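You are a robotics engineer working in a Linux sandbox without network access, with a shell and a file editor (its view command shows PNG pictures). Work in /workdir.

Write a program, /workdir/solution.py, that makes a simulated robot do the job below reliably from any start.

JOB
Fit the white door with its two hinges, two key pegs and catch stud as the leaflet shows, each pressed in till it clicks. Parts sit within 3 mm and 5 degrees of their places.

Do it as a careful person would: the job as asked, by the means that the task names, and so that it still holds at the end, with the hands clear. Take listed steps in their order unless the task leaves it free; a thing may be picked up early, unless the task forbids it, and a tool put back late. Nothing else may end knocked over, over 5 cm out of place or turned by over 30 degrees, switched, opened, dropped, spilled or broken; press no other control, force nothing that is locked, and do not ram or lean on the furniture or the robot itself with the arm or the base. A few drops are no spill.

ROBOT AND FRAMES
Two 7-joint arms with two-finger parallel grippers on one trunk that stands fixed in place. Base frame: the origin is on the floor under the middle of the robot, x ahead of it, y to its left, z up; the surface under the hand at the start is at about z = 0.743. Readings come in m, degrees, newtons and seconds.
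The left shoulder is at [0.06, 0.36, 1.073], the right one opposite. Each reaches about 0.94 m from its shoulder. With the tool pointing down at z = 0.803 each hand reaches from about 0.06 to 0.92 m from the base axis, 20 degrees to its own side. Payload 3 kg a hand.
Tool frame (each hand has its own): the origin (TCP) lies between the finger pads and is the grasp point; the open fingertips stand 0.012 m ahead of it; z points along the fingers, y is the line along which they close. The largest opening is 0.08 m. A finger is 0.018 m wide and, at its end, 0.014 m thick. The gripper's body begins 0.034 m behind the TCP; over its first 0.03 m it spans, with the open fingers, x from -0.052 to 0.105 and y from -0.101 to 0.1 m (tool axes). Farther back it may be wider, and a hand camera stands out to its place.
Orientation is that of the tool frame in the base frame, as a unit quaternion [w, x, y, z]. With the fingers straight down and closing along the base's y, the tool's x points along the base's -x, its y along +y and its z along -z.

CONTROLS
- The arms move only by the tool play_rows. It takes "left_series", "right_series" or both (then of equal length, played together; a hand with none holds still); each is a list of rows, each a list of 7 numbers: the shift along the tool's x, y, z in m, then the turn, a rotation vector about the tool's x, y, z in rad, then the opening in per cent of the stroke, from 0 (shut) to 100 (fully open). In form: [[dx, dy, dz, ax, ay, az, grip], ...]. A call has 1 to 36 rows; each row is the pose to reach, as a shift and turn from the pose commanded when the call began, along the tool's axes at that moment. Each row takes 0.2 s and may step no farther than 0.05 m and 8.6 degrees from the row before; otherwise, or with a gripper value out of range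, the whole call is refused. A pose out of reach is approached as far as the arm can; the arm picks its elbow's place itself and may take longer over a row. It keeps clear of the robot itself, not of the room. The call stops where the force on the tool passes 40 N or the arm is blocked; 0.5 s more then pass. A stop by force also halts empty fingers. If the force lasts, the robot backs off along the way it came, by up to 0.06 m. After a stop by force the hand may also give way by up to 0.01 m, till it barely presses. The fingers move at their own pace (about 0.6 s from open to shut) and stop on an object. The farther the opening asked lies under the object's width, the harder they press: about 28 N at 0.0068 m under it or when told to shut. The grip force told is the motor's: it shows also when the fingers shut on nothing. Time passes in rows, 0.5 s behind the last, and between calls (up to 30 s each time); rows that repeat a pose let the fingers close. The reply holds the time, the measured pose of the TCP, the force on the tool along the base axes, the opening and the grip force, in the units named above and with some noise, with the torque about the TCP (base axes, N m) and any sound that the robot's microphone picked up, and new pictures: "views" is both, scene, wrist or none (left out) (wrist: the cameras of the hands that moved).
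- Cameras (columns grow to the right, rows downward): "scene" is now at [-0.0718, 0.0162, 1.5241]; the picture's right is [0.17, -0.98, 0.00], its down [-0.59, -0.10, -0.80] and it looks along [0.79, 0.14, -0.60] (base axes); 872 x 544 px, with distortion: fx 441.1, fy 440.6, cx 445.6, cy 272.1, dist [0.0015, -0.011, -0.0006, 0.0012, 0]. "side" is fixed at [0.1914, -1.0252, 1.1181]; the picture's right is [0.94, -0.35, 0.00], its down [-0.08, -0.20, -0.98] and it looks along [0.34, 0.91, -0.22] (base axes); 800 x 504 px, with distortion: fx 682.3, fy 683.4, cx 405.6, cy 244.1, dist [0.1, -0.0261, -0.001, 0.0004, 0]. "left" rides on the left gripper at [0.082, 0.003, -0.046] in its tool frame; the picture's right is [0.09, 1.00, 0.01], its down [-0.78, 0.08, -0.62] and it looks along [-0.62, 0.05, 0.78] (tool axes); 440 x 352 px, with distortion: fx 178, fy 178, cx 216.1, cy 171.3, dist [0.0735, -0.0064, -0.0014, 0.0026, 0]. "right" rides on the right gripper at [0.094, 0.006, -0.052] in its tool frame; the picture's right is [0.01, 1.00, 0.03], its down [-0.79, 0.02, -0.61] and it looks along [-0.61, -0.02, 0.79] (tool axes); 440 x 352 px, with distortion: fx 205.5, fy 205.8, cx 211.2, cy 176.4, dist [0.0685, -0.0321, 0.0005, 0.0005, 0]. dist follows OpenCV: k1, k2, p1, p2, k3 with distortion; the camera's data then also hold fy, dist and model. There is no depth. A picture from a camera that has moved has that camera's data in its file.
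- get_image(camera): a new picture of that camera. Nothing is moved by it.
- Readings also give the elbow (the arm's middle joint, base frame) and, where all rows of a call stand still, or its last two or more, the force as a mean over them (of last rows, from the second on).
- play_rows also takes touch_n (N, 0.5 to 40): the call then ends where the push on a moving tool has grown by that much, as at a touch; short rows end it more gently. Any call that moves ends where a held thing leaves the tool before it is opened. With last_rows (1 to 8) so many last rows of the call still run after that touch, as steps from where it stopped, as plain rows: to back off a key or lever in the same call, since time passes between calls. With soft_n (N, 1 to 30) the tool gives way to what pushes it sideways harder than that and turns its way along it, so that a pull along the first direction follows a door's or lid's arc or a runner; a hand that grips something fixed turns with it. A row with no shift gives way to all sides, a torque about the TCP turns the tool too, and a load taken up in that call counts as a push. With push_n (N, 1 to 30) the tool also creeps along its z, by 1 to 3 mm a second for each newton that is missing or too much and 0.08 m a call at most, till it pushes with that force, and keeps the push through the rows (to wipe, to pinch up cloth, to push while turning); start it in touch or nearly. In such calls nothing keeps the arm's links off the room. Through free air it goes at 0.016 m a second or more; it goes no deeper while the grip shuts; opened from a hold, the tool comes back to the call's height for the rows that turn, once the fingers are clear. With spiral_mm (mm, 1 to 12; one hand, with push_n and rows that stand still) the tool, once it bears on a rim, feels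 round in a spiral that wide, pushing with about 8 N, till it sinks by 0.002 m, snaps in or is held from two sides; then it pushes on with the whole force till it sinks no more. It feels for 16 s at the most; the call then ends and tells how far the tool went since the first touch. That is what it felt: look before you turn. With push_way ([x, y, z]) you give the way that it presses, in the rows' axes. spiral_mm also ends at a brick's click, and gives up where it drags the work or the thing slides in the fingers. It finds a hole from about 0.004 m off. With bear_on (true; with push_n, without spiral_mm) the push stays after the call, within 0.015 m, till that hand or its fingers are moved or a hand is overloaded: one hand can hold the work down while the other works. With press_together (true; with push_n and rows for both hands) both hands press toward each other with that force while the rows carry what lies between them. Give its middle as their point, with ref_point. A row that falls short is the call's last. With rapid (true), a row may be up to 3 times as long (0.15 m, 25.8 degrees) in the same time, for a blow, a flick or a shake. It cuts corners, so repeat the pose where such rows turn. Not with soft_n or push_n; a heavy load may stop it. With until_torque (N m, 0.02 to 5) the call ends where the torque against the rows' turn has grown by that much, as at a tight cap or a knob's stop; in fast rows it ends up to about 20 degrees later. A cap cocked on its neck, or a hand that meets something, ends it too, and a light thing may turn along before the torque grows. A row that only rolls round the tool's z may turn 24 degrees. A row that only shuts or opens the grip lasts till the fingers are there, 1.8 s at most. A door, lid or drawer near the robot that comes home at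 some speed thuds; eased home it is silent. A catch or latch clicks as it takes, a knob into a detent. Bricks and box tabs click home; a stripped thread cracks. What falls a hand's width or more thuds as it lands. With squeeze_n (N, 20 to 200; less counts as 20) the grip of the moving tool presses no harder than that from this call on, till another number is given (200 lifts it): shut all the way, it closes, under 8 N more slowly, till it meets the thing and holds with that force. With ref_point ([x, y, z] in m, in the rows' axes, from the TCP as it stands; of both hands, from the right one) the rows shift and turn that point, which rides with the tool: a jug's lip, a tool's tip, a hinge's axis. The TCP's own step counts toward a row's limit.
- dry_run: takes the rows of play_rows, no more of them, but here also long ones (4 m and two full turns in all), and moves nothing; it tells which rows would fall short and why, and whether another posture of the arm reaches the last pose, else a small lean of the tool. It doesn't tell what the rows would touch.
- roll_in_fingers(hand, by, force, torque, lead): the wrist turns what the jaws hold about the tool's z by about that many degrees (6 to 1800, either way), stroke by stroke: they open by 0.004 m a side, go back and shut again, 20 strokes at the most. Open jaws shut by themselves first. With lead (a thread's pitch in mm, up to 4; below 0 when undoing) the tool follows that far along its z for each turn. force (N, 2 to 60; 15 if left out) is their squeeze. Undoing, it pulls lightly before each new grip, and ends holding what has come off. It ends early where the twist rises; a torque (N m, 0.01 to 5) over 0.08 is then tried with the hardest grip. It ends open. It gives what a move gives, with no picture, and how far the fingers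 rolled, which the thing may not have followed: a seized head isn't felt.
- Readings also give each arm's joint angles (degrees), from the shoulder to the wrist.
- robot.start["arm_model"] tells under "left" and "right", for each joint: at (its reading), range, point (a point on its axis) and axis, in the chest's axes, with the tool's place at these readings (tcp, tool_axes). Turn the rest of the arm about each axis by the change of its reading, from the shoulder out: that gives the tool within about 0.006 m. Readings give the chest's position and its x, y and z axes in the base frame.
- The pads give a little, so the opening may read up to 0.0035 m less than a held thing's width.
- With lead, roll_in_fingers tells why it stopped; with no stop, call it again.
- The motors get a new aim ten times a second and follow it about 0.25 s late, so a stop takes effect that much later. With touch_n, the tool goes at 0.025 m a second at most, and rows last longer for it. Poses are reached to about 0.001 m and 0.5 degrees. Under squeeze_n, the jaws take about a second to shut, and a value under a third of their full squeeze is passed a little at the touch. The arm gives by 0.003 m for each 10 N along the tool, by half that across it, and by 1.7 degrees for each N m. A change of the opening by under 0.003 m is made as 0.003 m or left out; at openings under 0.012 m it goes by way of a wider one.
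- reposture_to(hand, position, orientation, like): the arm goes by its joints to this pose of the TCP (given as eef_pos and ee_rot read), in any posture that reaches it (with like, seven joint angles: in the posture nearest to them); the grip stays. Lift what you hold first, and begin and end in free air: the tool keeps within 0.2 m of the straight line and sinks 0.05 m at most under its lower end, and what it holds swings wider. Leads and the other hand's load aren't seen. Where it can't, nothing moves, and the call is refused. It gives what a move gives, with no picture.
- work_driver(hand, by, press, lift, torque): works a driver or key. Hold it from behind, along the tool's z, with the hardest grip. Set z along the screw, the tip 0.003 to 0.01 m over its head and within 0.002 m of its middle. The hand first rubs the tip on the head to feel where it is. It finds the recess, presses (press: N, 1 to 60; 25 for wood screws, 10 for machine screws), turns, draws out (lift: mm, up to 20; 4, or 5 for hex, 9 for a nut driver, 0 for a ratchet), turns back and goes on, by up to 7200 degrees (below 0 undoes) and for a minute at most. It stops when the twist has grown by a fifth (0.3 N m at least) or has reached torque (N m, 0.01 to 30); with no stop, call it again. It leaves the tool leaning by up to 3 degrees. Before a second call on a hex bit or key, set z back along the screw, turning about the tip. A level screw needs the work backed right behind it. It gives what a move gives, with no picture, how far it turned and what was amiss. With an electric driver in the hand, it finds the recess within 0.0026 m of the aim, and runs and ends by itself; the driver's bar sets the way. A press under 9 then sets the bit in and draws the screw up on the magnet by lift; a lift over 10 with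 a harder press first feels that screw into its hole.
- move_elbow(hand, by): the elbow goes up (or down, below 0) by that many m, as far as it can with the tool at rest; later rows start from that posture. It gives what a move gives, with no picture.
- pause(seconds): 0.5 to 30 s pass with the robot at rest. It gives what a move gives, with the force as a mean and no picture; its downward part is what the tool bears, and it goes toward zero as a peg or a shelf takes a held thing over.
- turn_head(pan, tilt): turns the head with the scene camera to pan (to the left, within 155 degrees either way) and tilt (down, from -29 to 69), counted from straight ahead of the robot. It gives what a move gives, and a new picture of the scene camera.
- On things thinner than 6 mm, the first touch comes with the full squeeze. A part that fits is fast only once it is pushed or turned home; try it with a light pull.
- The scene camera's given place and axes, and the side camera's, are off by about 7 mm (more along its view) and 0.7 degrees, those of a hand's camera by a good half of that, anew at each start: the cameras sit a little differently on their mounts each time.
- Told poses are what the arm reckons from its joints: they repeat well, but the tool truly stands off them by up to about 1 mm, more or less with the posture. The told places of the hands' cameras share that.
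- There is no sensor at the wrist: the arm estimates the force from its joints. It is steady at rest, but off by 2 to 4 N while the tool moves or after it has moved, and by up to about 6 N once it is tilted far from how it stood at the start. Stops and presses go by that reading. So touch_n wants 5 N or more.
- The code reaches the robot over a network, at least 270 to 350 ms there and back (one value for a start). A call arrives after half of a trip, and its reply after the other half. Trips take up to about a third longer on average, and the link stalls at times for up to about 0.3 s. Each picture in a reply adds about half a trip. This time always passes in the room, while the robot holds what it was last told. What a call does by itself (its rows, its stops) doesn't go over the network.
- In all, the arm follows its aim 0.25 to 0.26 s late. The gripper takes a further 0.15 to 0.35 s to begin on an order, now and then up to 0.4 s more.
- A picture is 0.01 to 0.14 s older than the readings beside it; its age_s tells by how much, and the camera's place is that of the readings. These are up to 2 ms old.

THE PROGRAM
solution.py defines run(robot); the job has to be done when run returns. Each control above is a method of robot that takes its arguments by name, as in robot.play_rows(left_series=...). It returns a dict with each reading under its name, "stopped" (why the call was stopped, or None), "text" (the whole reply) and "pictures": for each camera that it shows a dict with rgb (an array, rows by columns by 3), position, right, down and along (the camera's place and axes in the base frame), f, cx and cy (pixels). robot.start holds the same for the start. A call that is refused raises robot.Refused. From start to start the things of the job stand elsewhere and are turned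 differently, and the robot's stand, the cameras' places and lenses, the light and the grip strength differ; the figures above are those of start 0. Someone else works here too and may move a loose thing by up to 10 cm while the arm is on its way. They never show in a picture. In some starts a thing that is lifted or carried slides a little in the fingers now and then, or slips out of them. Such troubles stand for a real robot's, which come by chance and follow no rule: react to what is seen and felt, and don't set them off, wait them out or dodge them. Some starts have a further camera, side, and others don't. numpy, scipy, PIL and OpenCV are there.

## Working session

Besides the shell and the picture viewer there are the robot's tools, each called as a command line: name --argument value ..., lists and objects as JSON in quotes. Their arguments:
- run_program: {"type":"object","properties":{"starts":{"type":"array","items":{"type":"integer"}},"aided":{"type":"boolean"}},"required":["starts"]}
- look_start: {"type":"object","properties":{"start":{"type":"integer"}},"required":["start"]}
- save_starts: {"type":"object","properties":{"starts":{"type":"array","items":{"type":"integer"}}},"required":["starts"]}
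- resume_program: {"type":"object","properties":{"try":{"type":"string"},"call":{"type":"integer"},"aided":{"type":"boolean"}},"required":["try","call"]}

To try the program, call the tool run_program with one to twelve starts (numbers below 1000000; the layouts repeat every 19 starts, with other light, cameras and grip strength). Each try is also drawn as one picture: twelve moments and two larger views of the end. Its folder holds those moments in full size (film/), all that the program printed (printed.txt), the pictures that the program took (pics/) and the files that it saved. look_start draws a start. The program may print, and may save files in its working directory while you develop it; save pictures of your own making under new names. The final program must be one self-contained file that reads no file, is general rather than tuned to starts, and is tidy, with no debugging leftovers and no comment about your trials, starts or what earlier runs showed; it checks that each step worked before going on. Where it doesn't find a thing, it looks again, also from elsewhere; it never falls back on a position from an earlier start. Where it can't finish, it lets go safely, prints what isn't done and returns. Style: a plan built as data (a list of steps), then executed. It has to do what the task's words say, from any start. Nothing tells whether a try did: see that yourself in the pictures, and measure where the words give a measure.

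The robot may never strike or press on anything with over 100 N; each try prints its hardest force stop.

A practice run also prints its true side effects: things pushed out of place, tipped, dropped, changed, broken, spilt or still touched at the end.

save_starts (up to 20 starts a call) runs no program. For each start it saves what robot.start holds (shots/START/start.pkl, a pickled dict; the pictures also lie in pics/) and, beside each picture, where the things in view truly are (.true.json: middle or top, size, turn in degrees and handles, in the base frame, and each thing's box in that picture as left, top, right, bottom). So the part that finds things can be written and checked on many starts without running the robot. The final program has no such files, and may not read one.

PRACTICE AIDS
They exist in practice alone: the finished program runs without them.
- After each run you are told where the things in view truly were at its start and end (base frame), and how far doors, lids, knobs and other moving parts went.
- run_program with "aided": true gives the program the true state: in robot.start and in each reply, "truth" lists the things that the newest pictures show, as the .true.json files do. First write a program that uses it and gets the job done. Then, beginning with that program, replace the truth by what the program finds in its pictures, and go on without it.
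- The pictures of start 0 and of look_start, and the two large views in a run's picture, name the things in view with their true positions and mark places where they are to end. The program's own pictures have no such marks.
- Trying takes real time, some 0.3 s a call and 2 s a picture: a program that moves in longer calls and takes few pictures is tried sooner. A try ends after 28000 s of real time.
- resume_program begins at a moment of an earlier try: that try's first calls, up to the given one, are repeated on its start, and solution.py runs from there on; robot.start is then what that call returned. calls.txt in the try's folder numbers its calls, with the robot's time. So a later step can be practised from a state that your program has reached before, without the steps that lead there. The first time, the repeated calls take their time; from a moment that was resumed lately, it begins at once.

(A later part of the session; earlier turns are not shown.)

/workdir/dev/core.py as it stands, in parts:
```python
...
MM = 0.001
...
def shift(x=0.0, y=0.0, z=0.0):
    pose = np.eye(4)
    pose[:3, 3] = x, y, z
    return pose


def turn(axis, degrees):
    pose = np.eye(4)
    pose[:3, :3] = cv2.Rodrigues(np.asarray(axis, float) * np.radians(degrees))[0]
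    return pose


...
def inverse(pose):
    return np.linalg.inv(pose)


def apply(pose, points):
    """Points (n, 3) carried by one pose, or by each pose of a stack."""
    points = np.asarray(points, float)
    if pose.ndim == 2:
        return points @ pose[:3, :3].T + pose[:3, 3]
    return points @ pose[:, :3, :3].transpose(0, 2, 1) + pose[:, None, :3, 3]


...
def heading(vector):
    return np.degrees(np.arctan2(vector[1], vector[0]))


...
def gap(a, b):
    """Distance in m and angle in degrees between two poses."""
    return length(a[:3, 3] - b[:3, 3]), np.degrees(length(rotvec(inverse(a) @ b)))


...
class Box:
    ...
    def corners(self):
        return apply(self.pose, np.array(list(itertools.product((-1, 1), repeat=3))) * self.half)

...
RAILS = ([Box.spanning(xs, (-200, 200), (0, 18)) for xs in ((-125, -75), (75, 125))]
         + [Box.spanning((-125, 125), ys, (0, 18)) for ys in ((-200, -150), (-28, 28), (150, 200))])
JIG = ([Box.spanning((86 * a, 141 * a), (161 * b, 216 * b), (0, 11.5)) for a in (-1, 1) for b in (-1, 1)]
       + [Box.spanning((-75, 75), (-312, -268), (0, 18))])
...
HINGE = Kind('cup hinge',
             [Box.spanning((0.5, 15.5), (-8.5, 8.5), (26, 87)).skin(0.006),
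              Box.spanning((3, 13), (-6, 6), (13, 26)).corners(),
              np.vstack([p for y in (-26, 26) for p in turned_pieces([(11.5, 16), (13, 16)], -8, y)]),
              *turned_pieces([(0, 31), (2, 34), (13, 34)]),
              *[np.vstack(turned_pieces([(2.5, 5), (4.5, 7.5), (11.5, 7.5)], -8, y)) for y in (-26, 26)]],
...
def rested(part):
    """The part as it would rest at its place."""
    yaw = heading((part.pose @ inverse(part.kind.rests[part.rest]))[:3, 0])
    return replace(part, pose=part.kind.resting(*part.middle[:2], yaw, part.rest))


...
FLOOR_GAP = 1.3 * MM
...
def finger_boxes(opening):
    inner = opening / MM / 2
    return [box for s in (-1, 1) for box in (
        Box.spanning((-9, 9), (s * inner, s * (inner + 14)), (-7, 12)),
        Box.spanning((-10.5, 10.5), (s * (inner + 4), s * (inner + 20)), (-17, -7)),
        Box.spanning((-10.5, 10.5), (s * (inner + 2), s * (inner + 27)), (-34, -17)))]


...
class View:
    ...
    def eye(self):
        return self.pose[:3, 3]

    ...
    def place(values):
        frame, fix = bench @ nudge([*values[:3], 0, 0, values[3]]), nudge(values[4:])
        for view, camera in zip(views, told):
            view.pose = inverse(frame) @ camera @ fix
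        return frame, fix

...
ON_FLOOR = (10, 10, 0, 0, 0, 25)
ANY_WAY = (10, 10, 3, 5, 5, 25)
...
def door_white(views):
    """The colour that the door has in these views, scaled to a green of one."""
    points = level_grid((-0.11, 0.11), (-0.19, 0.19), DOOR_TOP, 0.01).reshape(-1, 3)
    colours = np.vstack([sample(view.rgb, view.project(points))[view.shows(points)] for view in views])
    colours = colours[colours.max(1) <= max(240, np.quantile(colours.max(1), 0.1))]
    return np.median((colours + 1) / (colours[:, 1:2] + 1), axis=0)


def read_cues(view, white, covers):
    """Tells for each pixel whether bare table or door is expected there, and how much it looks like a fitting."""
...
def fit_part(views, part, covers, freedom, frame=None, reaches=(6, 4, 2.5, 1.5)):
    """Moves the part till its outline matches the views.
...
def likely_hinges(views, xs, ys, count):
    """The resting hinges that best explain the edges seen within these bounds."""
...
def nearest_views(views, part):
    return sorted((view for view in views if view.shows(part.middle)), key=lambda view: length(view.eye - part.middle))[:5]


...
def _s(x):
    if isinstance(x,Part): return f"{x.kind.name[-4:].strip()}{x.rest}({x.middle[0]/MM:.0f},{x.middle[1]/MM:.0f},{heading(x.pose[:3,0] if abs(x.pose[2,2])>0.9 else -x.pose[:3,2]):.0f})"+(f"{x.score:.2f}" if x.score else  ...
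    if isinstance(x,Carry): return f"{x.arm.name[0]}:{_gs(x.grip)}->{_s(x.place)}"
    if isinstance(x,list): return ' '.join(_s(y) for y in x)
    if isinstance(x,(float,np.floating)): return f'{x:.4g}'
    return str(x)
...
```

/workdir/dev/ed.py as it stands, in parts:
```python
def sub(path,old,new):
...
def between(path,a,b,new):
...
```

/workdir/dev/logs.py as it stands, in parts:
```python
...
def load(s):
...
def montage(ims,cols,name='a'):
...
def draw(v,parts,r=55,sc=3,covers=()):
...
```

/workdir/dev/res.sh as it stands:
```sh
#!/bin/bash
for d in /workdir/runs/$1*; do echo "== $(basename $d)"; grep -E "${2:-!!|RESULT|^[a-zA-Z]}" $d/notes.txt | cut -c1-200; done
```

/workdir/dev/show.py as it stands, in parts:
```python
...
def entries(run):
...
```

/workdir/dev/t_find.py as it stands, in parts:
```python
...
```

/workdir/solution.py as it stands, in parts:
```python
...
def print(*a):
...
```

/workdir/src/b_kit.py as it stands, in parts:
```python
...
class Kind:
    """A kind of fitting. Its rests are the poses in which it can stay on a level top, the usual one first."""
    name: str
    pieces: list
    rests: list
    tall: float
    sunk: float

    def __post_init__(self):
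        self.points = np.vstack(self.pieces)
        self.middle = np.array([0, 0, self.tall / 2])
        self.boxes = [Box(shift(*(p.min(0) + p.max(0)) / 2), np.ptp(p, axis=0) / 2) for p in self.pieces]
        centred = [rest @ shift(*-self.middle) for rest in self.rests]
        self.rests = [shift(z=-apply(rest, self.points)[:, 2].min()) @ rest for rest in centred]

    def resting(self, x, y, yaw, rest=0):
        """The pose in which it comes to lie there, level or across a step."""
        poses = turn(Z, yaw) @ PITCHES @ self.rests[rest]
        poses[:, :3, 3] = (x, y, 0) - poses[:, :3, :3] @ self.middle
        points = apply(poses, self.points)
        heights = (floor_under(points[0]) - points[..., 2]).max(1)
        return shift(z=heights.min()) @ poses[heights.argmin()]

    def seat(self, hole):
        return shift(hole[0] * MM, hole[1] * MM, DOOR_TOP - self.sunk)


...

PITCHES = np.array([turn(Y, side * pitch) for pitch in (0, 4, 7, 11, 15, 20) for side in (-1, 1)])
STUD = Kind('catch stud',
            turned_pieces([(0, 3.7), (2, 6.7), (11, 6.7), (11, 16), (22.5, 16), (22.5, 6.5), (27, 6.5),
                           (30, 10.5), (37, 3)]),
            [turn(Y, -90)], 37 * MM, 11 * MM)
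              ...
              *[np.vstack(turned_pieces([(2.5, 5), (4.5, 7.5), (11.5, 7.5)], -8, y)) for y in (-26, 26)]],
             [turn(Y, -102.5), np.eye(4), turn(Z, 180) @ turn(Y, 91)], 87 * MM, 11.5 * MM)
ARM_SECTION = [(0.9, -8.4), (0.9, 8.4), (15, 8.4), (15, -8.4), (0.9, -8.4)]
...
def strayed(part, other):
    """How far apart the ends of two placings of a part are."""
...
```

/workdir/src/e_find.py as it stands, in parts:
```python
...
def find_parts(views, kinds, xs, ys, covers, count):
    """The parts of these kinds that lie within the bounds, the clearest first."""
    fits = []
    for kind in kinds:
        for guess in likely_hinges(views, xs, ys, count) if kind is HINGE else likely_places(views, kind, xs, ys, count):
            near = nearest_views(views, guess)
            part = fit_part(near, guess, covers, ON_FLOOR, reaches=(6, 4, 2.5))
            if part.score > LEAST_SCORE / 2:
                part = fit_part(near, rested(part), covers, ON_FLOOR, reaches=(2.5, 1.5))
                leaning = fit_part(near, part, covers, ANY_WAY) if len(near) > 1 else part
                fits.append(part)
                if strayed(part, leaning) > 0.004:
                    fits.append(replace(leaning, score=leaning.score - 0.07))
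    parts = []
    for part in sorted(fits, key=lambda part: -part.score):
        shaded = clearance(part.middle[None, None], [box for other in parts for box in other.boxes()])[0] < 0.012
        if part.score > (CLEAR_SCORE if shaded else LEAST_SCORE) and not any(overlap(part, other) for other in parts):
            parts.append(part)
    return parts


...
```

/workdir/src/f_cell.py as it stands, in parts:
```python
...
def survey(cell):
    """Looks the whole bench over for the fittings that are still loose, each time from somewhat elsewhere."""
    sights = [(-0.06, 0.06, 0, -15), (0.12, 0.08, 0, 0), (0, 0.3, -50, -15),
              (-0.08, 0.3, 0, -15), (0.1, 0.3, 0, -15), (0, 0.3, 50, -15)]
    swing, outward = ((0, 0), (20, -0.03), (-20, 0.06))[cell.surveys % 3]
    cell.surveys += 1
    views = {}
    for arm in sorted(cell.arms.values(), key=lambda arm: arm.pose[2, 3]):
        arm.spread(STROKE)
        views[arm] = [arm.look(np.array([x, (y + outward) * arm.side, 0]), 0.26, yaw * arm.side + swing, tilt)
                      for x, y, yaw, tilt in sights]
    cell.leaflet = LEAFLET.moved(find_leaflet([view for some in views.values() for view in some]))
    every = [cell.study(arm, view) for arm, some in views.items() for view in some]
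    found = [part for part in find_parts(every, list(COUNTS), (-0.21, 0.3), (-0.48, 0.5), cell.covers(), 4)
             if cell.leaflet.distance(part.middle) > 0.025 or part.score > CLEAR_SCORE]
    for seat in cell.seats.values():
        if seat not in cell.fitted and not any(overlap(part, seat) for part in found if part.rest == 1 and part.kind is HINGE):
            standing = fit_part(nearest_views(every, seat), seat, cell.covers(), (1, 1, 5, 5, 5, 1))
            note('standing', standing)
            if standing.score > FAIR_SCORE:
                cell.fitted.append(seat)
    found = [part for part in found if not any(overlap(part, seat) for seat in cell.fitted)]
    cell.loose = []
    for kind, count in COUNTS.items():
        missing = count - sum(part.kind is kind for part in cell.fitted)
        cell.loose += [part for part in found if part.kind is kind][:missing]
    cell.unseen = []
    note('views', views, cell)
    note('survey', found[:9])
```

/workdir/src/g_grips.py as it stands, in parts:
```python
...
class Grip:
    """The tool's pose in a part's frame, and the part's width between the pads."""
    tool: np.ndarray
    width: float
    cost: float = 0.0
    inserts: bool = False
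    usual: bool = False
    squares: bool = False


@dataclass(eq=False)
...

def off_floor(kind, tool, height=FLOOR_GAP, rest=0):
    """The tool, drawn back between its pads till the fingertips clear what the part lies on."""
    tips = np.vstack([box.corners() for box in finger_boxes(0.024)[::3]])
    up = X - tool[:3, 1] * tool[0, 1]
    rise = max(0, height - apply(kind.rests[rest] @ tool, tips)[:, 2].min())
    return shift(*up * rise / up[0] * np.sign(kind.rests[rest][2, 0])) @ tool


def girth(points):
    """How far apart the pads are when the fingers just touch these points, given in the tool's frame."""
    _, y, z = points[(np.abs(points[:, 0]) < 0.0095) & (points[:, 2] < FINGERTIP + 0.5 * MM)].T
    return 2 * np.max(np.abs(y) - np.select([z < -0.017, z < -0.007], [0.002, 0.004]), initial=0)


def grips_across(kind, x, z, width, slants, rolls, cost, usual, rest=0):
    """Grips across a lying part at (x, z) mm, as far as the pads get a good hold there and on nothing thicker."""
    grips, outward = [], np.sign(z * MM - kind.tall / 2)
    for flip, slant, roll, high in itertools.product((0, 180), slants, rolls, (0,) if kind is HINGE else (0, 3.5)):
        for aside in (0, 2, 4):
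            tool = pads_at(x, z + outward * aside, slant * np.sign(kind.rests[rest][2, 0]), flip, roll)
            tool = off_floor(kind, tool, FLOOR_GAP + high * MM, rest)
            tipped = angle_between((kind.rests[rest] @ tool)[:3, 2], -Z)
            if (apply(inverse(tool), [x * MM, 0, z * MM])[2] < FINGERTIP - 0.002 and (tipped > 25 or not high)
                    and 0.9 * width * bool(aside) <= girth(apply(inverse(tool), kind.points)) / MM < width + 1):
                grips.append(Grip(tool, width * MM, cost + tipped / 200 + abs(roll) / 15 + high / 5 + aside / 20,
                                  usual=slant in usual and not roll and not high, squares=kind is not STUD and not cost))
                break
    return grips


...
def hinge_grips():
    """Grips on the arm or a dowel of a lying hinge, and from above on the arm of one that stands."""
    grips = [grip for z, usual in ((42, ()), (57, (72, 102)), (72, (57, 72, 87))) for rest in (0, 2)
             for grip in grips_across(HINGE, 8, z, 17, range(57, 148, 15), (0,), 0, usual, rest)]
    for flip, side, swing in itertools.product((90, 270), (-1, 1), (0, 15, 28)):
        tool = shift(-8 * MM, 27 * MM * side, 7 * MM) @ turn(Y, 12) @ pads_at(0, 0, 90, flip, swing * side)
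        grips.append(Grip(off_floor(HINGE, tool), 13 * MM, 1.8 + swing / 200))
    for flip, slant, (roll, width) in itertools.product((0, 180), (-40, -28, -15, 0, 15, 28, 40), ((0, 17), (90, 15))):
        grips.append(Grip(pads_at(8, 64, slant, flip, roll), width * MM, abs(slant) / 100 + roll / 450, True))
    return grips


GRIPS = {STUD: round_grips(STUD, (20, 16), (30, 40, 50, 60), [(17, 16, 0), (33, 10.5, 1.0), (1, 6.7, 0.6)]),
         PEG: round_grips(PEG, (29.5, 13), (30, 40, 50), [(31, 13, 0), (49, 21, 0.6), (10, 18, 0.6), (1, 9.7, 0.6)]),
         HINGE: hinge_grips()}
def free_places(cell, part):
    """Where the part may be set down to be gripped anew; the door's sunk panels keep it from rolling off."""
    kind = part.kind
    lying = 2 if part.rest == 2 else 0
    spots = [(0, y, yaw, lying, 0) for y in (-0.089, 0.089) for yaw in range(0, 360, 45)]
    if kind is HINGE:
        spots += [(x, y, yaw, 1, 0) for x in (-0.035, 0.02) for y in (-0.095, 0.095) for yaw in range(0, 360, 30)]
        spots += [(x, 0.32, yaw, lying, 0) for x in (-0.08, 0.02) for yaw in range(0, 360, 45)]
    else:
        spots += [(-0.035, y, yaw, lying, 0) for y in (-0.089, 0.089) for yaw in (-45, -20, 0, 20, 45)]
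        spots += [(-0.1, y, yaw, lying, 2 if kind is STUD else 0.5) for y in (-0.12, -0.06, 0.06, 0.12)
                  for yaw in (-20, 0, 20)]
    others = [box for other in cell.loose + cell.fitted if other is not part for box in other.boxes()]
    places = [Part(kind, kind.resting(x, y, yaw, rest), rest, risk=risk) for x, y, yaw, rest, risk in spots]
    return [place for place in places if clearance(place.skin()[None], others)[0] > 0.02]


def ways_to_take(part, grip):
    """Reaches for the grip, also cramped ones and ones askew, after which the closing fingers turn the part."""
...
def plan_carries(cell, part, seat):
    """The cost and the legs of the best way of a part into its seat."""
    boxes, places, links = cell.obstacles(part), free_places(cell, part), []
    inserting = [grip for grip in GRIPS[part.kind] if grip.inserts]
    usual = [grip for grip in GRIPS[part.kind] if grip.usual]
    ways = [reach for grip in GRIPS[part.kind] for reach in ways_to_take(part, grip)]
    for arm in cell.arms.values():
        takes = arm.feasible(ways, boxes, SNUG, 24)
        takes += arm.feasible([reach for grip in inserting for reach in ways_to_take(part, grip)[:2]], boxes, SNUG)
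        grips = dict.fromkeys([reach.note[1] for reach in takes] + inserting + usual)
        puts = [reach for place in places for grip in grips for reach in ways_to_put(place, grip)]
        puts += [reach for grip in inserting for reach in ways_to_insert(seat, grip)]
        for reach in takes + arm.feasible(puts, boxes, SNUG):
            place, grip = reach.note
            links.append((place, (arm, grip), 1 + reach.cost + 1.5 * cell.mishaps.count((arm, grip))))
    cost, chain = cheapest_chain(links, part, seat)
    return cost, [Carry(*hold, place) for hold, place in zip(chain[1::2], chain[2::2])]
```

```bash
cd /workdir; grep -vE "push|inserted" runs/018_start9/notes.txt | cut -c1-170; dev/res.sh 018_start0 '!!|RESULT|^[a-zA-Z]|plan|held|standing|survey'
```

```text
  22 measured right 41 0.1146 0.0001383 [ 0.7288 -0.1396  0.745 ]
  42 measured left 43 0.1554 0.00051 [ 0.7283 -0.1404  0.7449]
  67 survey inge0(-21,271,149)0.75 peg0(112,-328,161)0.72 inge0(102,262,89)0.70 peg0(103,-286,-82)0.70 stud0(20,-248,160)0.69 inge2(123,272,89)0.24
  67 plan r:w7z1a90/0->stud0(-35,89,-0) l:w16z20a60/0->stud0(-102,0,0)
  69 look r stud0(20,-248,161)0.48 d[ 0. -0.  0.] r[ 0.9 -0.   0. ] true[0.  0.7 0.4] dtilt 0 w 0.0799
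  72 hover r stud0(20,-248,161)0.49 d[0.  0.4 0.2] r[0.1 0.  0. ] true[0.  0.7 0.3] dtilt 0 w 0.0279
  76 shut r 0.0067 F [1. 0. 0.] w 0.0054 
  80 down r [ 0.3  0.3 -1.2] F [1. 1. 1.] w 0.0054 stopped in row 13 (right hand): touch
  86 hole left [-0.3 -0. ]
  88 look l stud0(-35,90,-0)0.67 d[ 0.   0.8 -0.2] r[-0.5  0.  -0. ] true[-0.9  0.5 -0.3] dtilt 0 w 0.0799
  91 hover l stud0(-35,90,-1)0.67 d[ 0.  -0.1  0.5] r[-0.5 -0.  -0. ] true[-0.9 -0.3 -0.2] dtilt 0 w 0.0439
  95 shut l 0.016 F [0. 1. 2.] w 0.0146 
 101 held l stud0(-102,-0,-150)0.60 d[-0.4 -0.2 -0.9] r[-0.  0. -0.] true[-1.4 -0.   0.4] dtilt -0 w 0.0146
 104 entered l [-0.4  0.  -0.1] 0.006501 F [0. 1. 3.] w 0.0146 
 111 top r [ 0.2 -0.3  1.1] F [1. 0. 1.] w 0.0 stopped in row 16 (right hand): touch
 113 top r [ 0.  -0.4 -0.2] F [-1. -1. 19.] w 0.0 heard: snap
 114 RESULT catch stud True true[ 0.2 -0.6 -0.5] dtilt 0
 115 plan r:w13z31a90/0->peg0(-35,-89,-20) r:w13z30a50/0->peg0(35,0,0)
 118 look r peg0(112,-328,162)0.79 d[-0.  -0.1  0.2] r[ 0.6 -0.   0. ] true[-0.7  0.3  0.2] dtilt -0 w 0.0799
 121 hover r peg0(112,-328,162)0.84 d[ 0.   0.2 -0.2] r[-0.2 -0.  -0. ] true[-0.7  0.4  0.1] dtilt -0 w 0.0411
 125 shut r 0.013 F [-0.  1.  0.] w 0.0112 
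 130 down r [-0.1  0.1 -0.6] F [ 2. -0.  0.] w 0.0112 stopped in row 13 (right hand): touch
 137 hole right [ 0.2 -0.1]
 140 look r peg0(-35,-89,-20)0.88 d[ 0.   0.  -0.3] r[0. 0. 0.] true[-0.7 -0.9  0.7] dtilt -0 w 0.0796
 144 hover r peg0(-38,-88,-18)0.95 d[-0.2 -0.1  3.5] r[1.9 0.  0.1] true[-0.7 -0.9  1. ] dtilt -0 w 0.0408
 148 shut r 0.013 F [1. 1. 4.] w 0.0116 
 154 held r peg0(35,-0,-90) d[-0. -0.  0.] r[ 0. -0.  0.] true[-1.  -0.1 -1.3] dtilt 1 w 0.0116
 157 entered r [ 0.1 -0.5 11.7] 0.0003078 F [ 2. -1.  0.] w 0.0116 stopped in row 6 (right hand): touch
 158 rim r [-0.3 -1.   7. ] 0.005008 F [ 6. -0.  8.] w 0.0116 
 162 RESULT key peg True true[-0.7 -0.4  0.5] dtilt 1
 163 plan r:w13z31a105/0->peg0(-100,-120,-0) l:w13z30a30/0->peg0(-35,0,0)
 167 look r peg0(104,-286,-82)0.82 d[ 0.   0.4 -0.2] r[ 0.3 -0.   0. ] true[-0.7 -0.1  0.5] dtilt -0 w 0.0799
 170 hover r peg0(103,-286,-81)0.84 d[-0.  -0.2  0.2] r[ 0.2 -0.   0. ] true[-0.7 -0.5  0.8] dtilt -0 w 0.034
 174 shut r 0.013 F [2. 0. 2.] w 0.0116 
 181 down r [-0.1  0.6  0.4] F [2. 2. 0.] w 0.0116 stopped in row 13 (right hand): touch
 188 hole left [0.6 0.4]
 190 look l peg0(-100,-120,0)0.76 d[-0.   0.5  0. ] r[ 0.5 -0.   0. ] true[-0.6  0.3  0.8] dtilt -0 w 0.0796
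 193 hover l peg0(-101,-119,0)0.77 d[-0.   0.1  1. ] r[-0.3 -0.  -0. ] true[-0.6 -0.2  0.7] dtilt -0 w 0.0405
 197 shut l 0.013 F [0. 2. 2.] w 0.0119 
 201 held l peg0(-31,-0,165)0.36 d[-2.8  0.1  0.1] r[-0.  0.  0.] true[-0.3 -0.5 -0.3] dtilt 1 w 0.0119
 204 entered l [ 0.8 -0.3  7.5] 0.004539 F [ 1. -0.  2.] w 0.0119 stopped in row 13 (left hand): touch
 209 RESULT key peg True true[-1.5  0.8 -0.4] dtilt 2
 210 plan l:w17z42a102/0->inge0(-80,320,45) r:w17z72a72/0->inge1(-35,-95,-60) r:w17z64a-0/0->inge0(102,-130,0)
 215 look l inge0(-21,271,148)0.81 d[-0.1 -0.  -0.3] r[-0.3 -0.   0.1] true[-0.8 -0.4  0.4] dtilt 0 w 0.0799
 218 hover l inge0(-20,271,148)0.72 d[0.2 0.3 0.7] r[-0.1  0.   0. ] true[-0.8 -0.4  0.7] dtilt 0 w 0.0449
 222 shut l 0.017 F [-0.  1.  1.] w 0.018 
 226 down l [ 0.2 -0.4 -0.2] F [-1.  1. -0.] w 0.018 stopped in row 13 (left hand): touch
 233 look r inge0(-80,318,45)0.86 d[ 0.3 -1.   1.2] r[-0.1 -0.   0. ] true[-0.9 -1.2  0.5] dtilt 0 w 0.0796
 236 hover r inge0(-81,318,45)0.80 d[0.3 0.2 1.2] r[-0. -0.  0.] true[-1.2 -0.2 -0.7] dtilt 0 w 0.0445
 240 shut r 0.017 F [1. 0. 1.] w 0.0173 
 247 down r [-0.  -0.2  0.5] F [ 2. -2.  2.] w 0.0173 stopped in row 11 (right hand): touch
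 253 hole right [-0.4  0.4]
 255 look r inge1(-35,-96,-61)0.77 d[ 0.5 -0.5  0. ] r[ 0.   0.  -1.3] true[ 0.4 -0.7 -0.5] dtilt 0 w 0.0799
 258 hover r inge1(-35,-95,-60)0.74 d[-0.7  0.2  0. ] r[0.  0.  1.6] true[-0.1 -0.3 -0.5] dtilt 0 w 0.0449
 262 shut r 0.017 F [2. 1. 1.] w 0.018 
 267 entered r [ 0.3 -0.1  2.2] 0.009279 F [1. 1. 1.] w 0.018 stopped in row 17 (right hand): touch
 271 RESULT cup hinge True true[-0.  -0.9  0. ] dtilt 0
 272 plan l:w13z6a102/-28->inge0(-80,320,180) l:w17z72a87/0->inge1(-35,-95,180) r:w17z64a-40/0->inge0(102,130,0)
 276 look l inge0(102,262,90)0.92 d[ 0.  -0.8  0.1] r[ 0.8 -0.  -0.2] true[-1.  -0.5 -0.1] dtilt 0 w 0.0799
 279 hover l inge0(102,263,90)0.82 d[-0.1  0.  -0.5] r[ 0. -0. -0.] true[-1.   0.3 -0.3] dtilt 0 w 0.0428
 283 shut l 0.013 F [-1. -0.  1.] w 0.0112 
 288 down l [ 0.5 -0.4  0.1] F [-1. -0.  1.] w 0.0112 stopped in row 13 (left hand): touch
 294 look l inge0(-79,319,178)0.85 d[0.2 1.1 0.8] r[-2.1 -0.   0.5] true[-0.8  1.3  0.6] dtilt 0 w 0.0796
 297 hover l inge0(-79,318,178)0.69 d[0.  0.5 0.1] r[ 0.3 -0.  -0.1] true[-0.9  0.2 -0.1] dtilt 0 w 0.0445
 301 shut l 0.017 F [-1.  0.  1.] w 0.0173 
 308 down l [ 0.6 -0.3 -0.8] F [-0.  3.  4.] w 0.0173 stopped in row 13 (left hand): touch
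 315 hole right [0.  0.2]
 317 look r inge1(-34,-95,180)0.85 d[-0.9  0.3  0. ] r[ 0.  0. -0.] true[-0.5  0.4 -0.5] dtilt 0 w 0.0799
 321 hover r inge1(-34,-95,-178)0.73 d[ 0.1 -0.4  0. ] r[0.  0.  1.5] true[ 0.4  0.2 -0.5] dtilt 0 w 0.0449
 325 shut r 0.017 F [-1. -0.  2.] w 0.018 
 333 entered r [-0.1 -0.2  1.6] 0.009878 F [0. 0. 2.] w 0.018 stopped in row 17 (right hand): touch
 338 RESULT cup hinge True true[-1.1 -1.3  0. ] dtilt 0
Done: all five fittings have clicked home.
cpu 66
== 018_start0
  67 survey peg0(-106,-296,85)0.78 stud0(-87,-398,-146)0.77 peg0(-117,-252,13)0.73 inge0(73,292,-149)0.69 inge0(-104,389,-135)0.66
  67 plan r:w16z20a50/0->stud0(-102,0,0)
  84 held r stud0(-102,-0,-180)0.30 d[0.4 0.  0.1] r[ 0.  0. -0.] true[ 0.   0.4 -1. ] dtilt 1 w 0.0147
  98 RESULT catch stud True true[ 0.4 -0.6  0.1] dtilt 0
  99 plan r:w13z31a90/0->peg0(-100,-120,-0) l:w13z30a30/0->peg0(35,0,0)
 134 held l peg0(36,-0,135)0.38 d[-0.8 -0.  -0.1] r[-0.  0.  0.] true[ 0.3 -0.4  0.1] dtilt -0 w 0.0122
 142 RESULT key peg True true[-0.7 -0.2  0.1] dtilt 1
 143 plan l:w13z30a50/0->peg0(-35,0,0)
 160 held l peg0(-35,1,90) d[ 0. -0.  0.] r[ 0. -0. -0.] true[-2.3 -0.4 -3.6] dtilt 3 w 0.0117
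 169 RESULT key peg True true[-0.8 -2.6  0.1] dtilt 3
 170 plan l:w17z72a87/0->inge1(20,95,90) l:w17z64a-40/0->inge0(102,-130,0)
 219 RESULT cup hinge True true[-0.4  0.7  0.6] dtilt 0
 220 plan l:w17z42a117/0->inge0(0,89,-90) l:w17z72a72/0->inge1(-35,-95,180) l:w17z64a-0/0->inge0(102,130,0)
 278 !! reposture_to stopped (left hand): the held thing left the tool
fit the left hinge: the cup hinge has slipped out of the fingers
 305 standing inge0(103,130,-0)0.10
 305 survey inge0(-113,-109,-2)0.31
 305 plan l:w17z72a72/0->inge1(-35,-95,180) l:w17z64a-0/0->inge0(102,129,0)
 376 RESULT cup hinge True true[-0.1  0.2  0.6] dtilt 0
Done: all five fittings have clicked home.
cpu 99
```

```bash
cd /workdir; awk '$1>=143 && $1<=169 || $1>=270 && $1<=335' runs/018_start0/notes.txt | cut -c1-200; grep -h "RESULT key" runs/01[2-8]*/notes.txt | sed 's/.*dtilt//' | sort | uniq -c; cat dev/show.py
```

```text
 143 plan l:w13z30a50/0->peg0(-35,0,0)
 147 hole left [-0.3 -0. ]
 149 look l peg0(-116,-252,12)0.88 d[ 0.  -0.2 -0.9] r[-0.1 -0.  -0. ] true[-1.  -0.  -0.4] dtilt -0 w 0.08
 152 hover l peg0(-117,-253,15)0.87 d[-0.1 -0.8  1.3] r[2.8 0.  0.1] true[-1.1  0.2  0.5] dtilt -0 w 0.0409
 156 shut l 0.013 F [ 1. -0.  2.] w 0.012 
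 160 held l peg0(-35,1,90) d[ 0. -0.  0.] r[ 0. -0. -0.] true[-2.3 -0.4 -3.6] dtilt 3 w 0.0117
 163 entered l [-0.4  0.6 11.1] 0.0009089 F [ 0. -1.  5.] w 0.0117 stopped in row 7 (left hand): touch
 164 rim l [-0.6  0.6 11. ] 0.001009 F [ 0. -1. 11.] w 0.0117 
 165 spiral l [-1.2 -0.1  3.6] 0.008409 F [ 1.  4. 14.] w 0.0117 the left tool went since the first touch: [-0.0005, -0.0009, -0.0075]
 166 push l 12 F [ 0.  4. 13.] w 0.0117 
 167 push l 18 F [ 5.  2. 17.] w 0.0117 heard: snap
 167 inserted l [-1.3  0.1  1.4] 0.01061 F [ 5.  2. 17.] w 0.0117 heard: snap
 169 RESULT key peg True true[-0.8 -2.6  0.1] dtilt 3
 272 hover l inge1(-34,-95,179)0.77 d[0.2 0.3 0. ] r[0.  0.  0.5] true[ 0.4  0.  -0.9] dtilt 0 w 0.0446
 276 shut l 0.017 F [ 0. -0.  2.] w 0.0179 
 278 !! reposture_to stopped (left hand): the held thing left the tool
 305 standing inge0(103,130,-0)0.10
 305 survey inge0(-113,-109,-2)0.31
 305 plan l:w17z72a72/0->inge1(-35,-95,180) l:w17z64a-0/0->inge0(102,129,0)
 308 look l inge0(-113,-102,-0)0.46 d[-0.2  6.1 -0.4] r[ 1.2  0.  -0.6] true[12.8 -2.  -1.1] dtilt -0 w 0.0794
 314 hover l inge0(-111,-105,-0)0.12 d[-0.9 -2.4 -1.7] r[-0.1  0.   0.1] true[13.1 -8.  -0.5] dtilt -0 w 0.0453
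 320 look l inge0(-111,-106,-4)0.43 d[-0.6 -3.4 -1.2] r[-3.7  0.   1.9] true[13.1 -8.  -0.5] dtilt -0 w 0.08
 322 look l inge0(-110,-102,-3)0.38 d[-1.2 -0.  -2.3] r[-2.4  0.   1.2] true[13.1 -8.  -0.5] dtilt -0 w 0.08
 322 look l inge0(-112,-102,-0)0.40 d[-0.3 -0.  -0.5] r[ 0.1  0.  -0.1] true[13.1 -8.  -0.5] dtilt -0 w 0.08
 328 hover l inge0(-120,-105,-4) d[ 3.8 -2.8  7.4] r[-3.8  0.   2. ] true[13.4 -8.  -0. ] dtilt -0 w 0.0451
 332 shut l 0.017 F [-1.  1.  2.] w 0.0161 
      2  0
      9  1
      1  136 RESULT key peg True
      2  151 RESULT key peg True
      1  152 RESULT key peg True
      1  155 RESULT key peg True
      1  175 RESULT key peg True
      2  191 RESULT key peg True
      2  193 RESULT key peg True
      5  2
      1  216 RESULT key peg True
      1  243 RESULT key peg True
      2  3
from logs import *
import sys,re
K={k.name:k for k in COUNTS}
def entries(run):
    for f in sorted(glob.glob(f'/workdir/runs/{run}/log.pkl')):
        for tag,pic,pose,sc,white,kn,p,q,tool,bench,truth in pickle.load(open(f,'rb')):
            v=View(pic,pose,[Box(*b) for b in sc])
            yield dict(run=f.split('/')[-2],tag=tag,v=v,white=white,kind=K[kn],p=Part(K[kn],p),q=Part(K[kn],q),tool=tool,bench=bench,truth=truth)
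if __name__=='__main__':
    ims=[]
    for e in entries(sys.argv[1]):
        if not re.search(sys.argv[2],e['tag']+' '+e['kind'].name): continue
        r=int(sys.argv[3]); im=draw(e['v'],[e['p'],e['q']],r,int(sys.argv[4])); cv2.putText(im,e['run'][9:]+' '+e['tag'],(5,15),0,0.5,(0,255,255)); ims.append(im)
    montage(ims[:24],min(len(ims),1900//ims[0].shape[1]))
```

```bash
cd /workdir/dev; cat > /tmp/a.py <<'EOF'
from show import *
E=list(entries('018_start0'))
for e in E:
    if e['tag']=='done169': print(e['truth'])
ims=[]
for e in E:
    if e['tag'] in('look308','hover314','look320','look322','hover328'):
        im=draw(e['v'],[e['q']],75,3); ims.append(im); print(e['tag'],(e['q'].middle/MM).round(1),[( (apply(inverse(e['bench']),t['centre'])/MM).round(1),t['tilt']) for t in e['truth'] if t['name']=='cup hinge'])
montage(ims,3)
EOF
PYTHONPATH=.:$PYTHONPATH python /tmp/a.py
```

```text
look308 [-112.6 -102.5   19.7] [(array([-118.2, -110.5,   31.6]), 117), (array([ 101.6, -130.2,   50.6]), 0)]
hover314 [-110.7 -104.9   19.7] [(array([-118.2, -110.5,   31.6]), 117), (array([ 101.6, -130.2,   50.6]), 0)]
look320 [-111.3 -105.9   19.7] [(array([-118.2, -110.5,   31.6]), 117), (array([ 101.6, -130.2,   50.6]), 0)]
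look322 [-109.9 -102.5   19.7] [(array([-118.2, -110.5,   31.6]), 117), (array([ 101.6, -130.2,   50.6]), 0)]
look322 [-112.  -102.5   19.7] [(array([-118.2, -110.5,   31.6]), 117), (array([ 101.6, -130.2,   50.6]), 0)]
hover328 [-120.3 -105.2   19.7] [(array([-118.2, -110.5,   31.6]), 117), (array([ 101.6, -130.2,   50.6]), 0)]
```

View /workdir/pics/a.png

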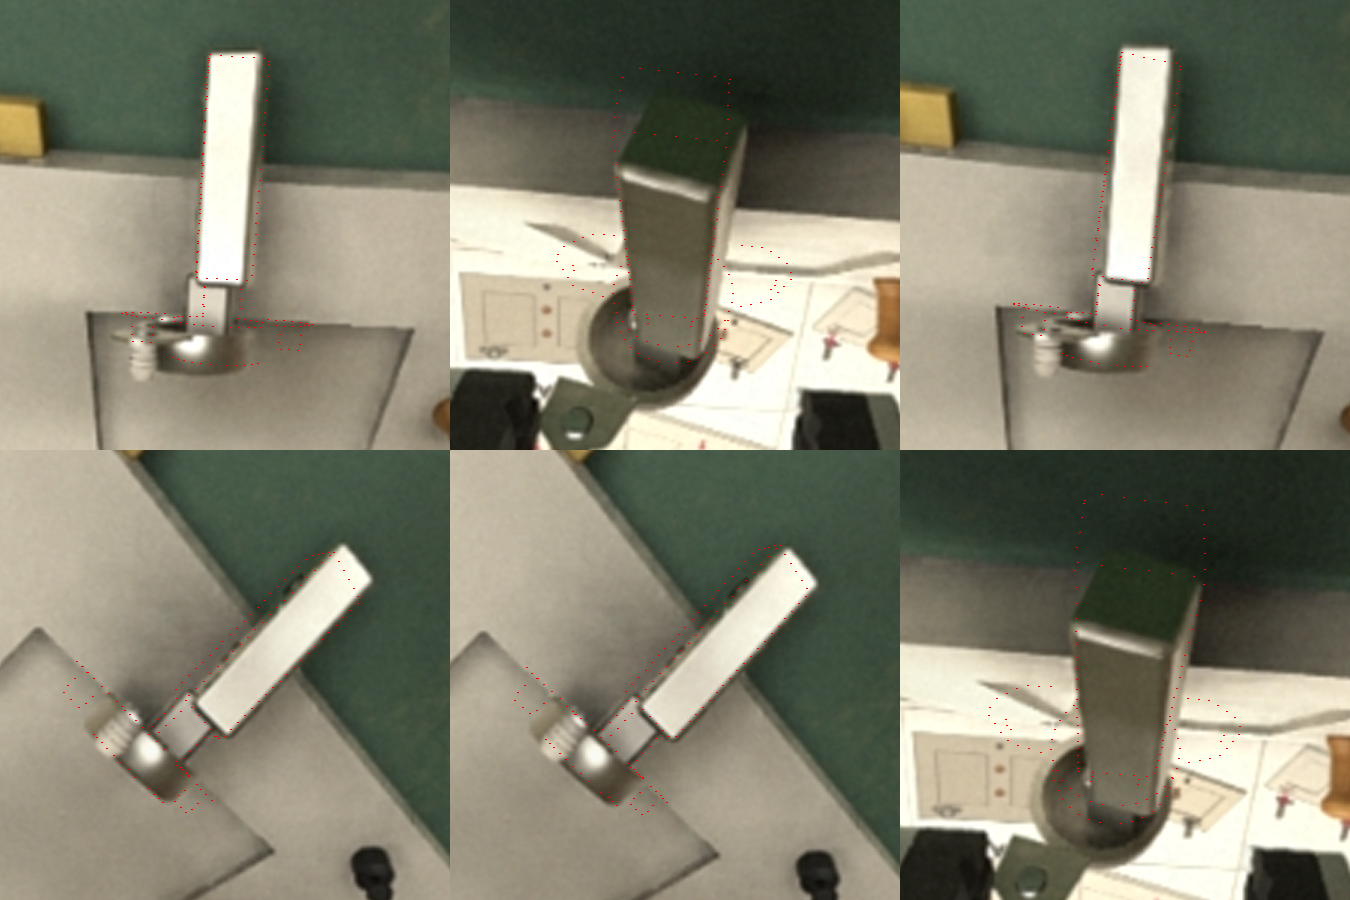

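```bash
cd /workdir/dev; cat > /tmp/a.py <<'EOF'
from core import *
for com in ((0,0,20),(2,0,25),(4,0,35),(6,0,45)):
    out=[]
    for roll in range(0,181,6):
        hs=[]
        for p in np.arange(80,120,0.5):
            R=turn(Y,-p)@turn(Z,-roll)
            hs.append((apply(R,np.array(com)*MM)[2]-apply(R,HINGE.points)[:,2].min(),p))
        out.append(min(hs))
    print(com,' '.join(f'{6*i}:{h/MM:.1f}' for i,(h,p) in enumerate(out)))
print([p for h,p in out])
EOF
PYTHONPATH=.:$PYTHONPATH python /tmp/a.py
```

```text
(0, 0, 20) 0:15.0 6:16.5 12:18.7 18:20.8 24:22.7 30:24.4 36:26.0 42:27.3 48:28.4 54:29.3 60:30.0 66:30.5 72:30.7 78:30.6 84:30.3 90:29.9 96:29.5 102:28.8 108:27.9 114:26.6 120:25.1 126:23.5 132:21.4 138:19.2 144:17.4 150:17.5 156:17.5 162:17.3 168:16.9 174:16.9 180:16.9
(2, 0, 25) 0:15.8 6:17.2 12:19.2 18:21.2 24:22.9 30:24.5 36:25.9 42:27.1 48:28.0 54:28.7 60:29.2 66:29.5 72:29.6 78:29.3 84:28.9 90:28.2 96:27.8 102:27.1 108:26.2 114:24.8 120:23.4 126:21.7 132:19.7 138:17.6 144:15.9 150:15.9 156:15.8 162:15.5 168:15.0 174:14.9 180:14.8
(4, 0, 35) 0:15.5 6:16.8 12:18.6 18:20.3 24:21.8 30:23.0 36:24.3 42:25.2 48:25.9 54:26.4 60:26.7 66:26.8 72:26.7 78:26.3 84:25.7 90:25.0 96:24.7 102:24.1 108:23.3 114:22.1 120:21.0 126:19.4 132:17.7 138:15.9 144:14.3 150:14.2 156:14.0 162:13.6 168:13.0 174:12.8 180:12.6
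(6, 0, 45) 0:15.2 6:16.3 12:17.9 18:19.4 24:20.6 30:21.6 36:22.6 42:23.2 48:23.8 54:24.1 60:24.2 66:24.1 72:23.9 78:23.3 84:22.6 90:21.7 96:21.6 102:21.1 108:20.5 114:19.4 120:18.5 126:17.1 132:15.6 138:14.1 144:12.7 150:12.5 156:12.1 162:11.7 168:11.1 174:10.7 180:10.4
[np.float64(103.5), np.float64(104.0), np.float64(105.0), np.float64(106.0), np.float64(107.0), np.float64(108.0), np.float64(109.0), np.float64(109.5), np.float64(110.0), np.float64(110.0), np.float64(110.5), np.float64(110.5), np.float64(110.5), np.float64(110.0), np.float64(109.5), np.float64(109.0), np.float64(107.0), np.float64(105.5), np.float64(103.0), np.float64(101.0), np.float64(98.5), np.float64(96.5), np.float64(94.0), np.float64(91.5), np.float64(90.0), np.float64(90.0), np.float64(90.0), np.float64(90.0), np.float64(90.0), np.float64(90.5), np.float64(91.0)]
```

```bash
cd /workdir/dev; cat > /tmp/e1.py <<'EOF'
from ed import *
sub('src/b_kit.py',"""             [turn(Y, -102.5), np.eye(4), turn(Z, 180) @ turn(Y, 91)], 87 * MM, 11.5 * MM)""",
"""             [turn(Y, -pitch) @ turn(Z, roll) for pitch, roll in
              ((102.5, 0), (0, 0), (91, 180), (109, 90), (109, -90), (90, 144), (90, -144))], 87 * MM, 11.5 * MM)""")
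sub('src/b_kit.py',"""Its rests are the poses in which it can stay on a level top, the usual one first.""","""Its rests are the poses in which it can stay: the usual one, standing, then rare ones.""")
sub('src/b_kit.py',"PITCHES = np","LYING, STANDING = 0, 1\nPITCHES = np")
between('src/g_grips.py','def off_floor','def girth','''def off_floor(kind, tool, height=FLOOR_GAP, rest=LYING):
    """The tool, drawn back between its pads till the fingertips clear what the part lies on."""
    tips = np.vstack([box.corners() for box in finger_boxes(0.024)[::3]])
    upward = kind.rests[rest][2, :3]
    across = upward * (1, 1, 0)
    back = across - tool[:3, 1] * (tool[:3, 1] @ across)
    rise = max(0, height - apply(kind.rests[rest] @ tool, tips)[:, 2].min())
    return shift(*back * rise / (back @ upward)) @ tool


''')
sub('src/g_grips.py',"slant * np.sign(kind.rests[rest][2, 0]), flip, roll)","slant, flip, roll + heading(kind.rests[rest][2]))")
sub('src/g_grips.py',"cost, usual, rest=0):","cost, usual, rest=LYING):")
sub('src/g_grips.py',"""                                  usual=slant in usual and not roll and not high, squares=kind is not STUD and not cost))""",
"""                                  usual=slant in usual and not roll and not high,
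                                  squares=kind is not STUD and not cost, rest=rest))""")
sub('src/g_grips.py',"    squares: bool = False\n","    squares: bool = False\n    rest: int = LYING\n")
sub('src/g_grips.py',"""    grips = [grip for z, usual in ((42, ()), (57, (72, 102)), (72, (57, 72, 87))) for rest in (0, 2)
             for grip in grips_across(HINGE, 8, z, 17, range(57, 148, 15), (0,), 0, usual, rest)]""",
"""    grips = [grip for z, usual in ((42, ()), (57, (72, 102)), (72, (57, 72, 87)))
             for rest, width in ((LYING, 17), (2, 17), (3, 15), (4, 15), (5, 22), (6, 22))
             for grip in grips_across(HINGE, 8, z, width, range(57, 148, 15), (0,), 0, usual, rest)]""")
sub('src/g_grips.py',"lying = 2 if part.rest == 2 else 0","lying = LYING if part.rest == STANDING else part.rest")
sub('src/g_grips.py',"(x, y, yaw, 1, 0) for","(x, y, yaw, STANDING, 0) for")
sub('src/g_grips.py',"""    inserting = [grip for grip in GRIPS[part.kind] if grip.inserts]
    usual = [grip for grip in GRIPS[part.kind] if grip.usual]
    ways = [reach for grip in GRIPS[part.kind] for reach in ways_to_take(part, grip)]""",
"""    suited = [grip for grip in GRIPS[part.kind] if grip.inserts or grip.rest in {place.rest for place in places}]
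    inserting = [grip for grip in suited if grip.inserts]
    usual = [grip for grip in suited if grip.usual]
    ways = [reach for grip in suited for reach in ways_to_take(part, grip)]""")
sub('src/h_skills.py',"part.rest == 1","part.rest == STANDING")
sub('src/f_cell.py',"part.rest == 1","part.rest == STANDING")
sub('src/e_find.py',"""                fits.append(part)
                if strayed(part, leaning) > 0.004:
                    fits.append(replace(leaning, score=leaning.score - 0.07))""","""                doubt = 0.04 * (part.rest > STANDING)
                fits.append(replace(part, score=part.score - doubt))
                if strayed(part, leaning) > 0.004:
                    fits.append(replace(leaning, score=leaning.score - doubt - 0.06))""")
EOF
PYTHONPATH=. python /tmp/e1.py; ./build.sh; (python t_find.py 0 > o1.txt & python t_find.py 1 > o2.txt; wait); cat o1.txt o2.txt | sort -n; (python t7.py '018*' > o1.txt &  python t7.py '015_start*[05]' > o2.txt; wait); cat o1.txt o2.txt
```

```text
0  peg0 0.78[0.7] stud0 0.76[0.6]  peg0 0.74[0.6] inge0 0.70[0.1] inge0 0.63[1.0] F:inge0(49,302,-158)0.24<217>
1 inge0 0.79[1.9]  peg0 0.75[1.4] stud0 0.74[0.9] inge0 0.69[1.6]  peg0 0.66[1.5] F:stud0(279,199,30)0.29<14>
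2  peg0 0.80[1.2] inge0 0.80[0.5] stud0 0.74[0.5]  peg0 0.70[0.9] inge0 0.60[0.9] F:stud0(243,211,9)0.27<10> F:inge3(-20,333,126)0.20<224>
3 stud0 0.84[0.8] inge0 0.82[0.6]  peg0 0.77[0.7] inge0 0.73[0.5]  peg0 0.69[1.5] F:stud0(220,190,177)0.27<14> F:inge6(121,283,-17)0.20<129>
4 inge0 0.72[1.4] inge0 0.68[1.5] stud0 0.62[1.6]  peg0 0.58[1.3]  peg0 0.51[1.4] F:stud0(241,169,10)0.32<14> F:stud0(273,167,-175)0.26<10>
5  peg0 0.83[1.8] inge0 0.76[2.3]  peg0 0.76[2.0] stud0 0.74[1.1] inge0 0.56[2.4]
6 inge0 0.78[1.9] inge0 0.76[2.1]  peg0 0.69[1.4] stud0 0.67[1.5]  peg0 0.65[1.8] F:peg1(89,-269,-160)0.25<210>
7  peg0 0.87[1.4] stud0 0.77[1.0]  peg0 0.70[0.8] inge0 0.69[1.5] inge0 0.67[1.2]
8 inge0 0.73[0.3] inge0 0.71[0.0]  peg0 0.71[0.4]  peg0 0.71[0.4] stud0 0.67[1.1] F:peg1(32,-265,164)0.25<231> F:inge3(229,365,-173)0.22<31>
9 stud0 0.75[0.9] inge0 0.73[0.7]  peg0 0.73[0.9]  peg0 0.68[1.6] inge0 0.67[0.6] F:stud0(249,198,-0)0.31<7> F:inge5(78,239,-106)0.20<163>
10  peg0 0.87[1.3]  peg0 0.81[1.1] stud0 0.78[0.5] inge0 0.71[0.8] inge0 0.63[0.6]
11 inge0 0.78[0.9]  peg0 0.75[1.4]  peg0 0.72[1.9] stud0 0.70[1.1] inge0 0.50[0.8] F:inge4(-72,289,-98)0.26<356>
12 inge0 0.81[1.3] stud0 0.77[0.8] inge0 0.73[0.8]  peg0 0.73[0.8]  peg0 0.63[0.6] F:stud0(206,198,23)0.24<14> F:inge0(-55,-366,1)0.21<259>
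13 inge0 0.75[0.5]  peg0 0.74[0.5] F:inge3(42,365,-55)0.74<321>  peg0 0.72[1.1] stud0 0.66[0.7]
14  peg0 0.87[1.9] inge0 0.77[1.9] stud0 0.73[0.9]  peg0 0.70[2.5] inge0 0.56[2.0] F:stud0(247,199,3)0.29<14> F:inge6(225,-211,-79)0.27<35>
15 stud0 0.81[2.3] inge0 0.78[2.0]  peg0 0.69[2.5]  peg0 0.68[2.4] inge0 0.55[2.1] F:stud0(278,212,21)0.33<14> F:peg1(122,-149,159)0.23<101>
16 stud0 0.78[0.4] inge0 0.72[1.3]  peg0 0.66[1.0] inge0 0.57[1.6]  peg0 0.55[1.7] F:stud0(228,207,179)0.23<10>
17 inge0 0.82[1.2] stud0 0.81[1.4]  peg0 0.77[1.3]  peg0 0.71[1.4] inge0 0.68[1.2] F:inge1(215,268,93)0.34<4> F:inge1(177,285,-90)0.28<32>
18 inge0 0.81[1.5] inge0 0.79[1.7] stud0 0.75[1.2]  peg0 0.74[1.4]  peg0 0.74[2.1] F:inge3(-65,301,-161)0.24<209>
018_start0 0 11s  peg0 0.78[1.2 -0] stud0 0.77[0.8 0]  peg0 0.73[1.1 -0] inge0 0.69[0.5 0] inge0 0.66[1.0 0] F:stud0(253,151,99)0.20
018_start0 1 12s inge3 0.52[1.2 -1] F:stud0(265,142,-153)0.23
018_start9 0 14s inge0 0.75[1.0 0]  peg0 0.72[1.5 -0] inge0 0.70[1.1 0]  peg0 0.70[1.9 -0] stud0 0.69[0.9 0]
015_start0 0 11s  peg0 0.79[1.3 -0] stud0 0.76[1.0 0]  peg0 0.75[1.4 -0] inge0 0.69[0.4 0] inge0 0.63[0.9 0] F:stud0(271,160,40)0.23
015_start0 1 11s inge0 0.63[0.9 0] inge2 0.43[0.9 -1] F:stud0(273,158,-165)0.24
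015_start0 2 12s inge0 0.61[0.9 0] inge2 0.43[0.9 -1] F:inge3(-22,75,-98)0.23
015_start0 3 10s inge2 0.39[0.7 -1] F:stud0(280,159,-174)0.25 F:inge3(-171,-476,168)0.21
015_start10 0 12s  peg0 0.87[1.4 -0]  peg0 0.81[1.0 -0] stud0 0.76[0.3 0] inge0 0.69[0.7 0] inge0 0.62[0.7 0] F:stud0(259,173,19)0.27
015_start10 1 14s inge0 0.63[0.7 0] inge0 0.55[1.6 0] F:stud0(258,172,15)0.26
015_start10 2 14s inge0 0.61[0.5 0] inge0 0.54[1.3 0] F:stud0(257,174,24)0.27
015_start10 3 14s inge0 0.61[0.9 0] inge0 0.55[1.6 0] F:stud0(270,175,-176)0.24 F:inge4(-0,-91,90)0.20
015_start15 0 12s stud0 0.81[0.7 0] inge0 0.77[0.4 0]  peg0 0.71[0.7 -0]  peg0 0.65[1.3 -0] inge0 0.58[0.6 0] F:stud0(282,213,12)0.34
015_start15 1 12s inge0 0.76[0.8 0] inge0 0.59[0.6 0] F:stud0(284,213,-172)0.33
015_start15 2 10s inge0 0.76[0.6 0] F:stud0(273,211,13)0.29
```

```bash
cd /workdir/dev; cat > /tmp/a.py <<'EOF'
from logs import *
from core import _s
log=load(13); vs=[]
for h in('right','left'):
    d=log[h]; w=door_white(d['cal'])
    for v in d['survey']: read_cues(v,w,JIG); vs.append(v)
ps=[]
for g in likely_hinges(vs,(0,0.1),(0.32,0.42),1):
    near=nearest_views(vs,g); p=fit_part(near,rested(fit_part(near,g,JIG+RAILS,ON_FLOOR)),JIG+RAILS,ON_FLOOR); q=fit_part(near,p,JIG+RAILS,ANY_WAY); ps+= [p,q]
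    if q.score>0.4: print(len(near),_s(p),_s(q),strayed(p,q), (q.middle-p.middle)/MM, gap(p.pose,q.pose))
a=max([p for p in ps if p.rest==0],key=lambda p:p.score); b=max([p for p in ps if p.rest==3],key=lambda p:p.score)
near=nearest_views(vs,a)
montage([draw(v,[p],45,4) for p in (a,b) for v in near],len(near))
EOF
PYTHONPATH=.:$PYTHONPATH python /tmp/a.py
```

```text
4 inge0(46,366,-56)0.72 inge0(49,369,-58)0.68 0.006007316831037752 [ 3.831   2.3712 -1.2548] (np.float64(0.0035235243486067954), np.float64(13.95898577976898))
4 inge2(48,371,-54)0.50 inge2(46,370,-55)0.66 0.008305409265994585 [-1.99   -1.2739  3.4535] (np.float64(0.008305409265994585), np.float64(25.153641482103264))
4 inge3(37,361,-59)0.41 inge3(42,365,-55)0.84 0.024638060354787 [ 5.0551  3.2527 -7.6141] (np.float64(0.015625211003862174), np.float64(27.06452352655812))
4 inge4(50,370,-59)0.41 inge4(53,373,-56)0.66 0.011503279572131743 [ 3.2245  3.6897 -1.203 ] (np.float64(0.009942922683560333), np.float64(27.17087339740249))
4 inge5(46,370,-52)0.51 inge5(46,369,-55)0.65 0.012815237318414156 [-0.2899 -0.7448  2.7727] (np.float64(0.008938075387791402), np.float64(10.987771857704386))
4 inge6(47,370,-63)0.40 inge6(47,370,-59)0.46 0.00539369585043721 [ 0.4409  0.0136 -1.6568] (np.float64(0.0038351165915135603), np.float64(14.595963026931546))
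```

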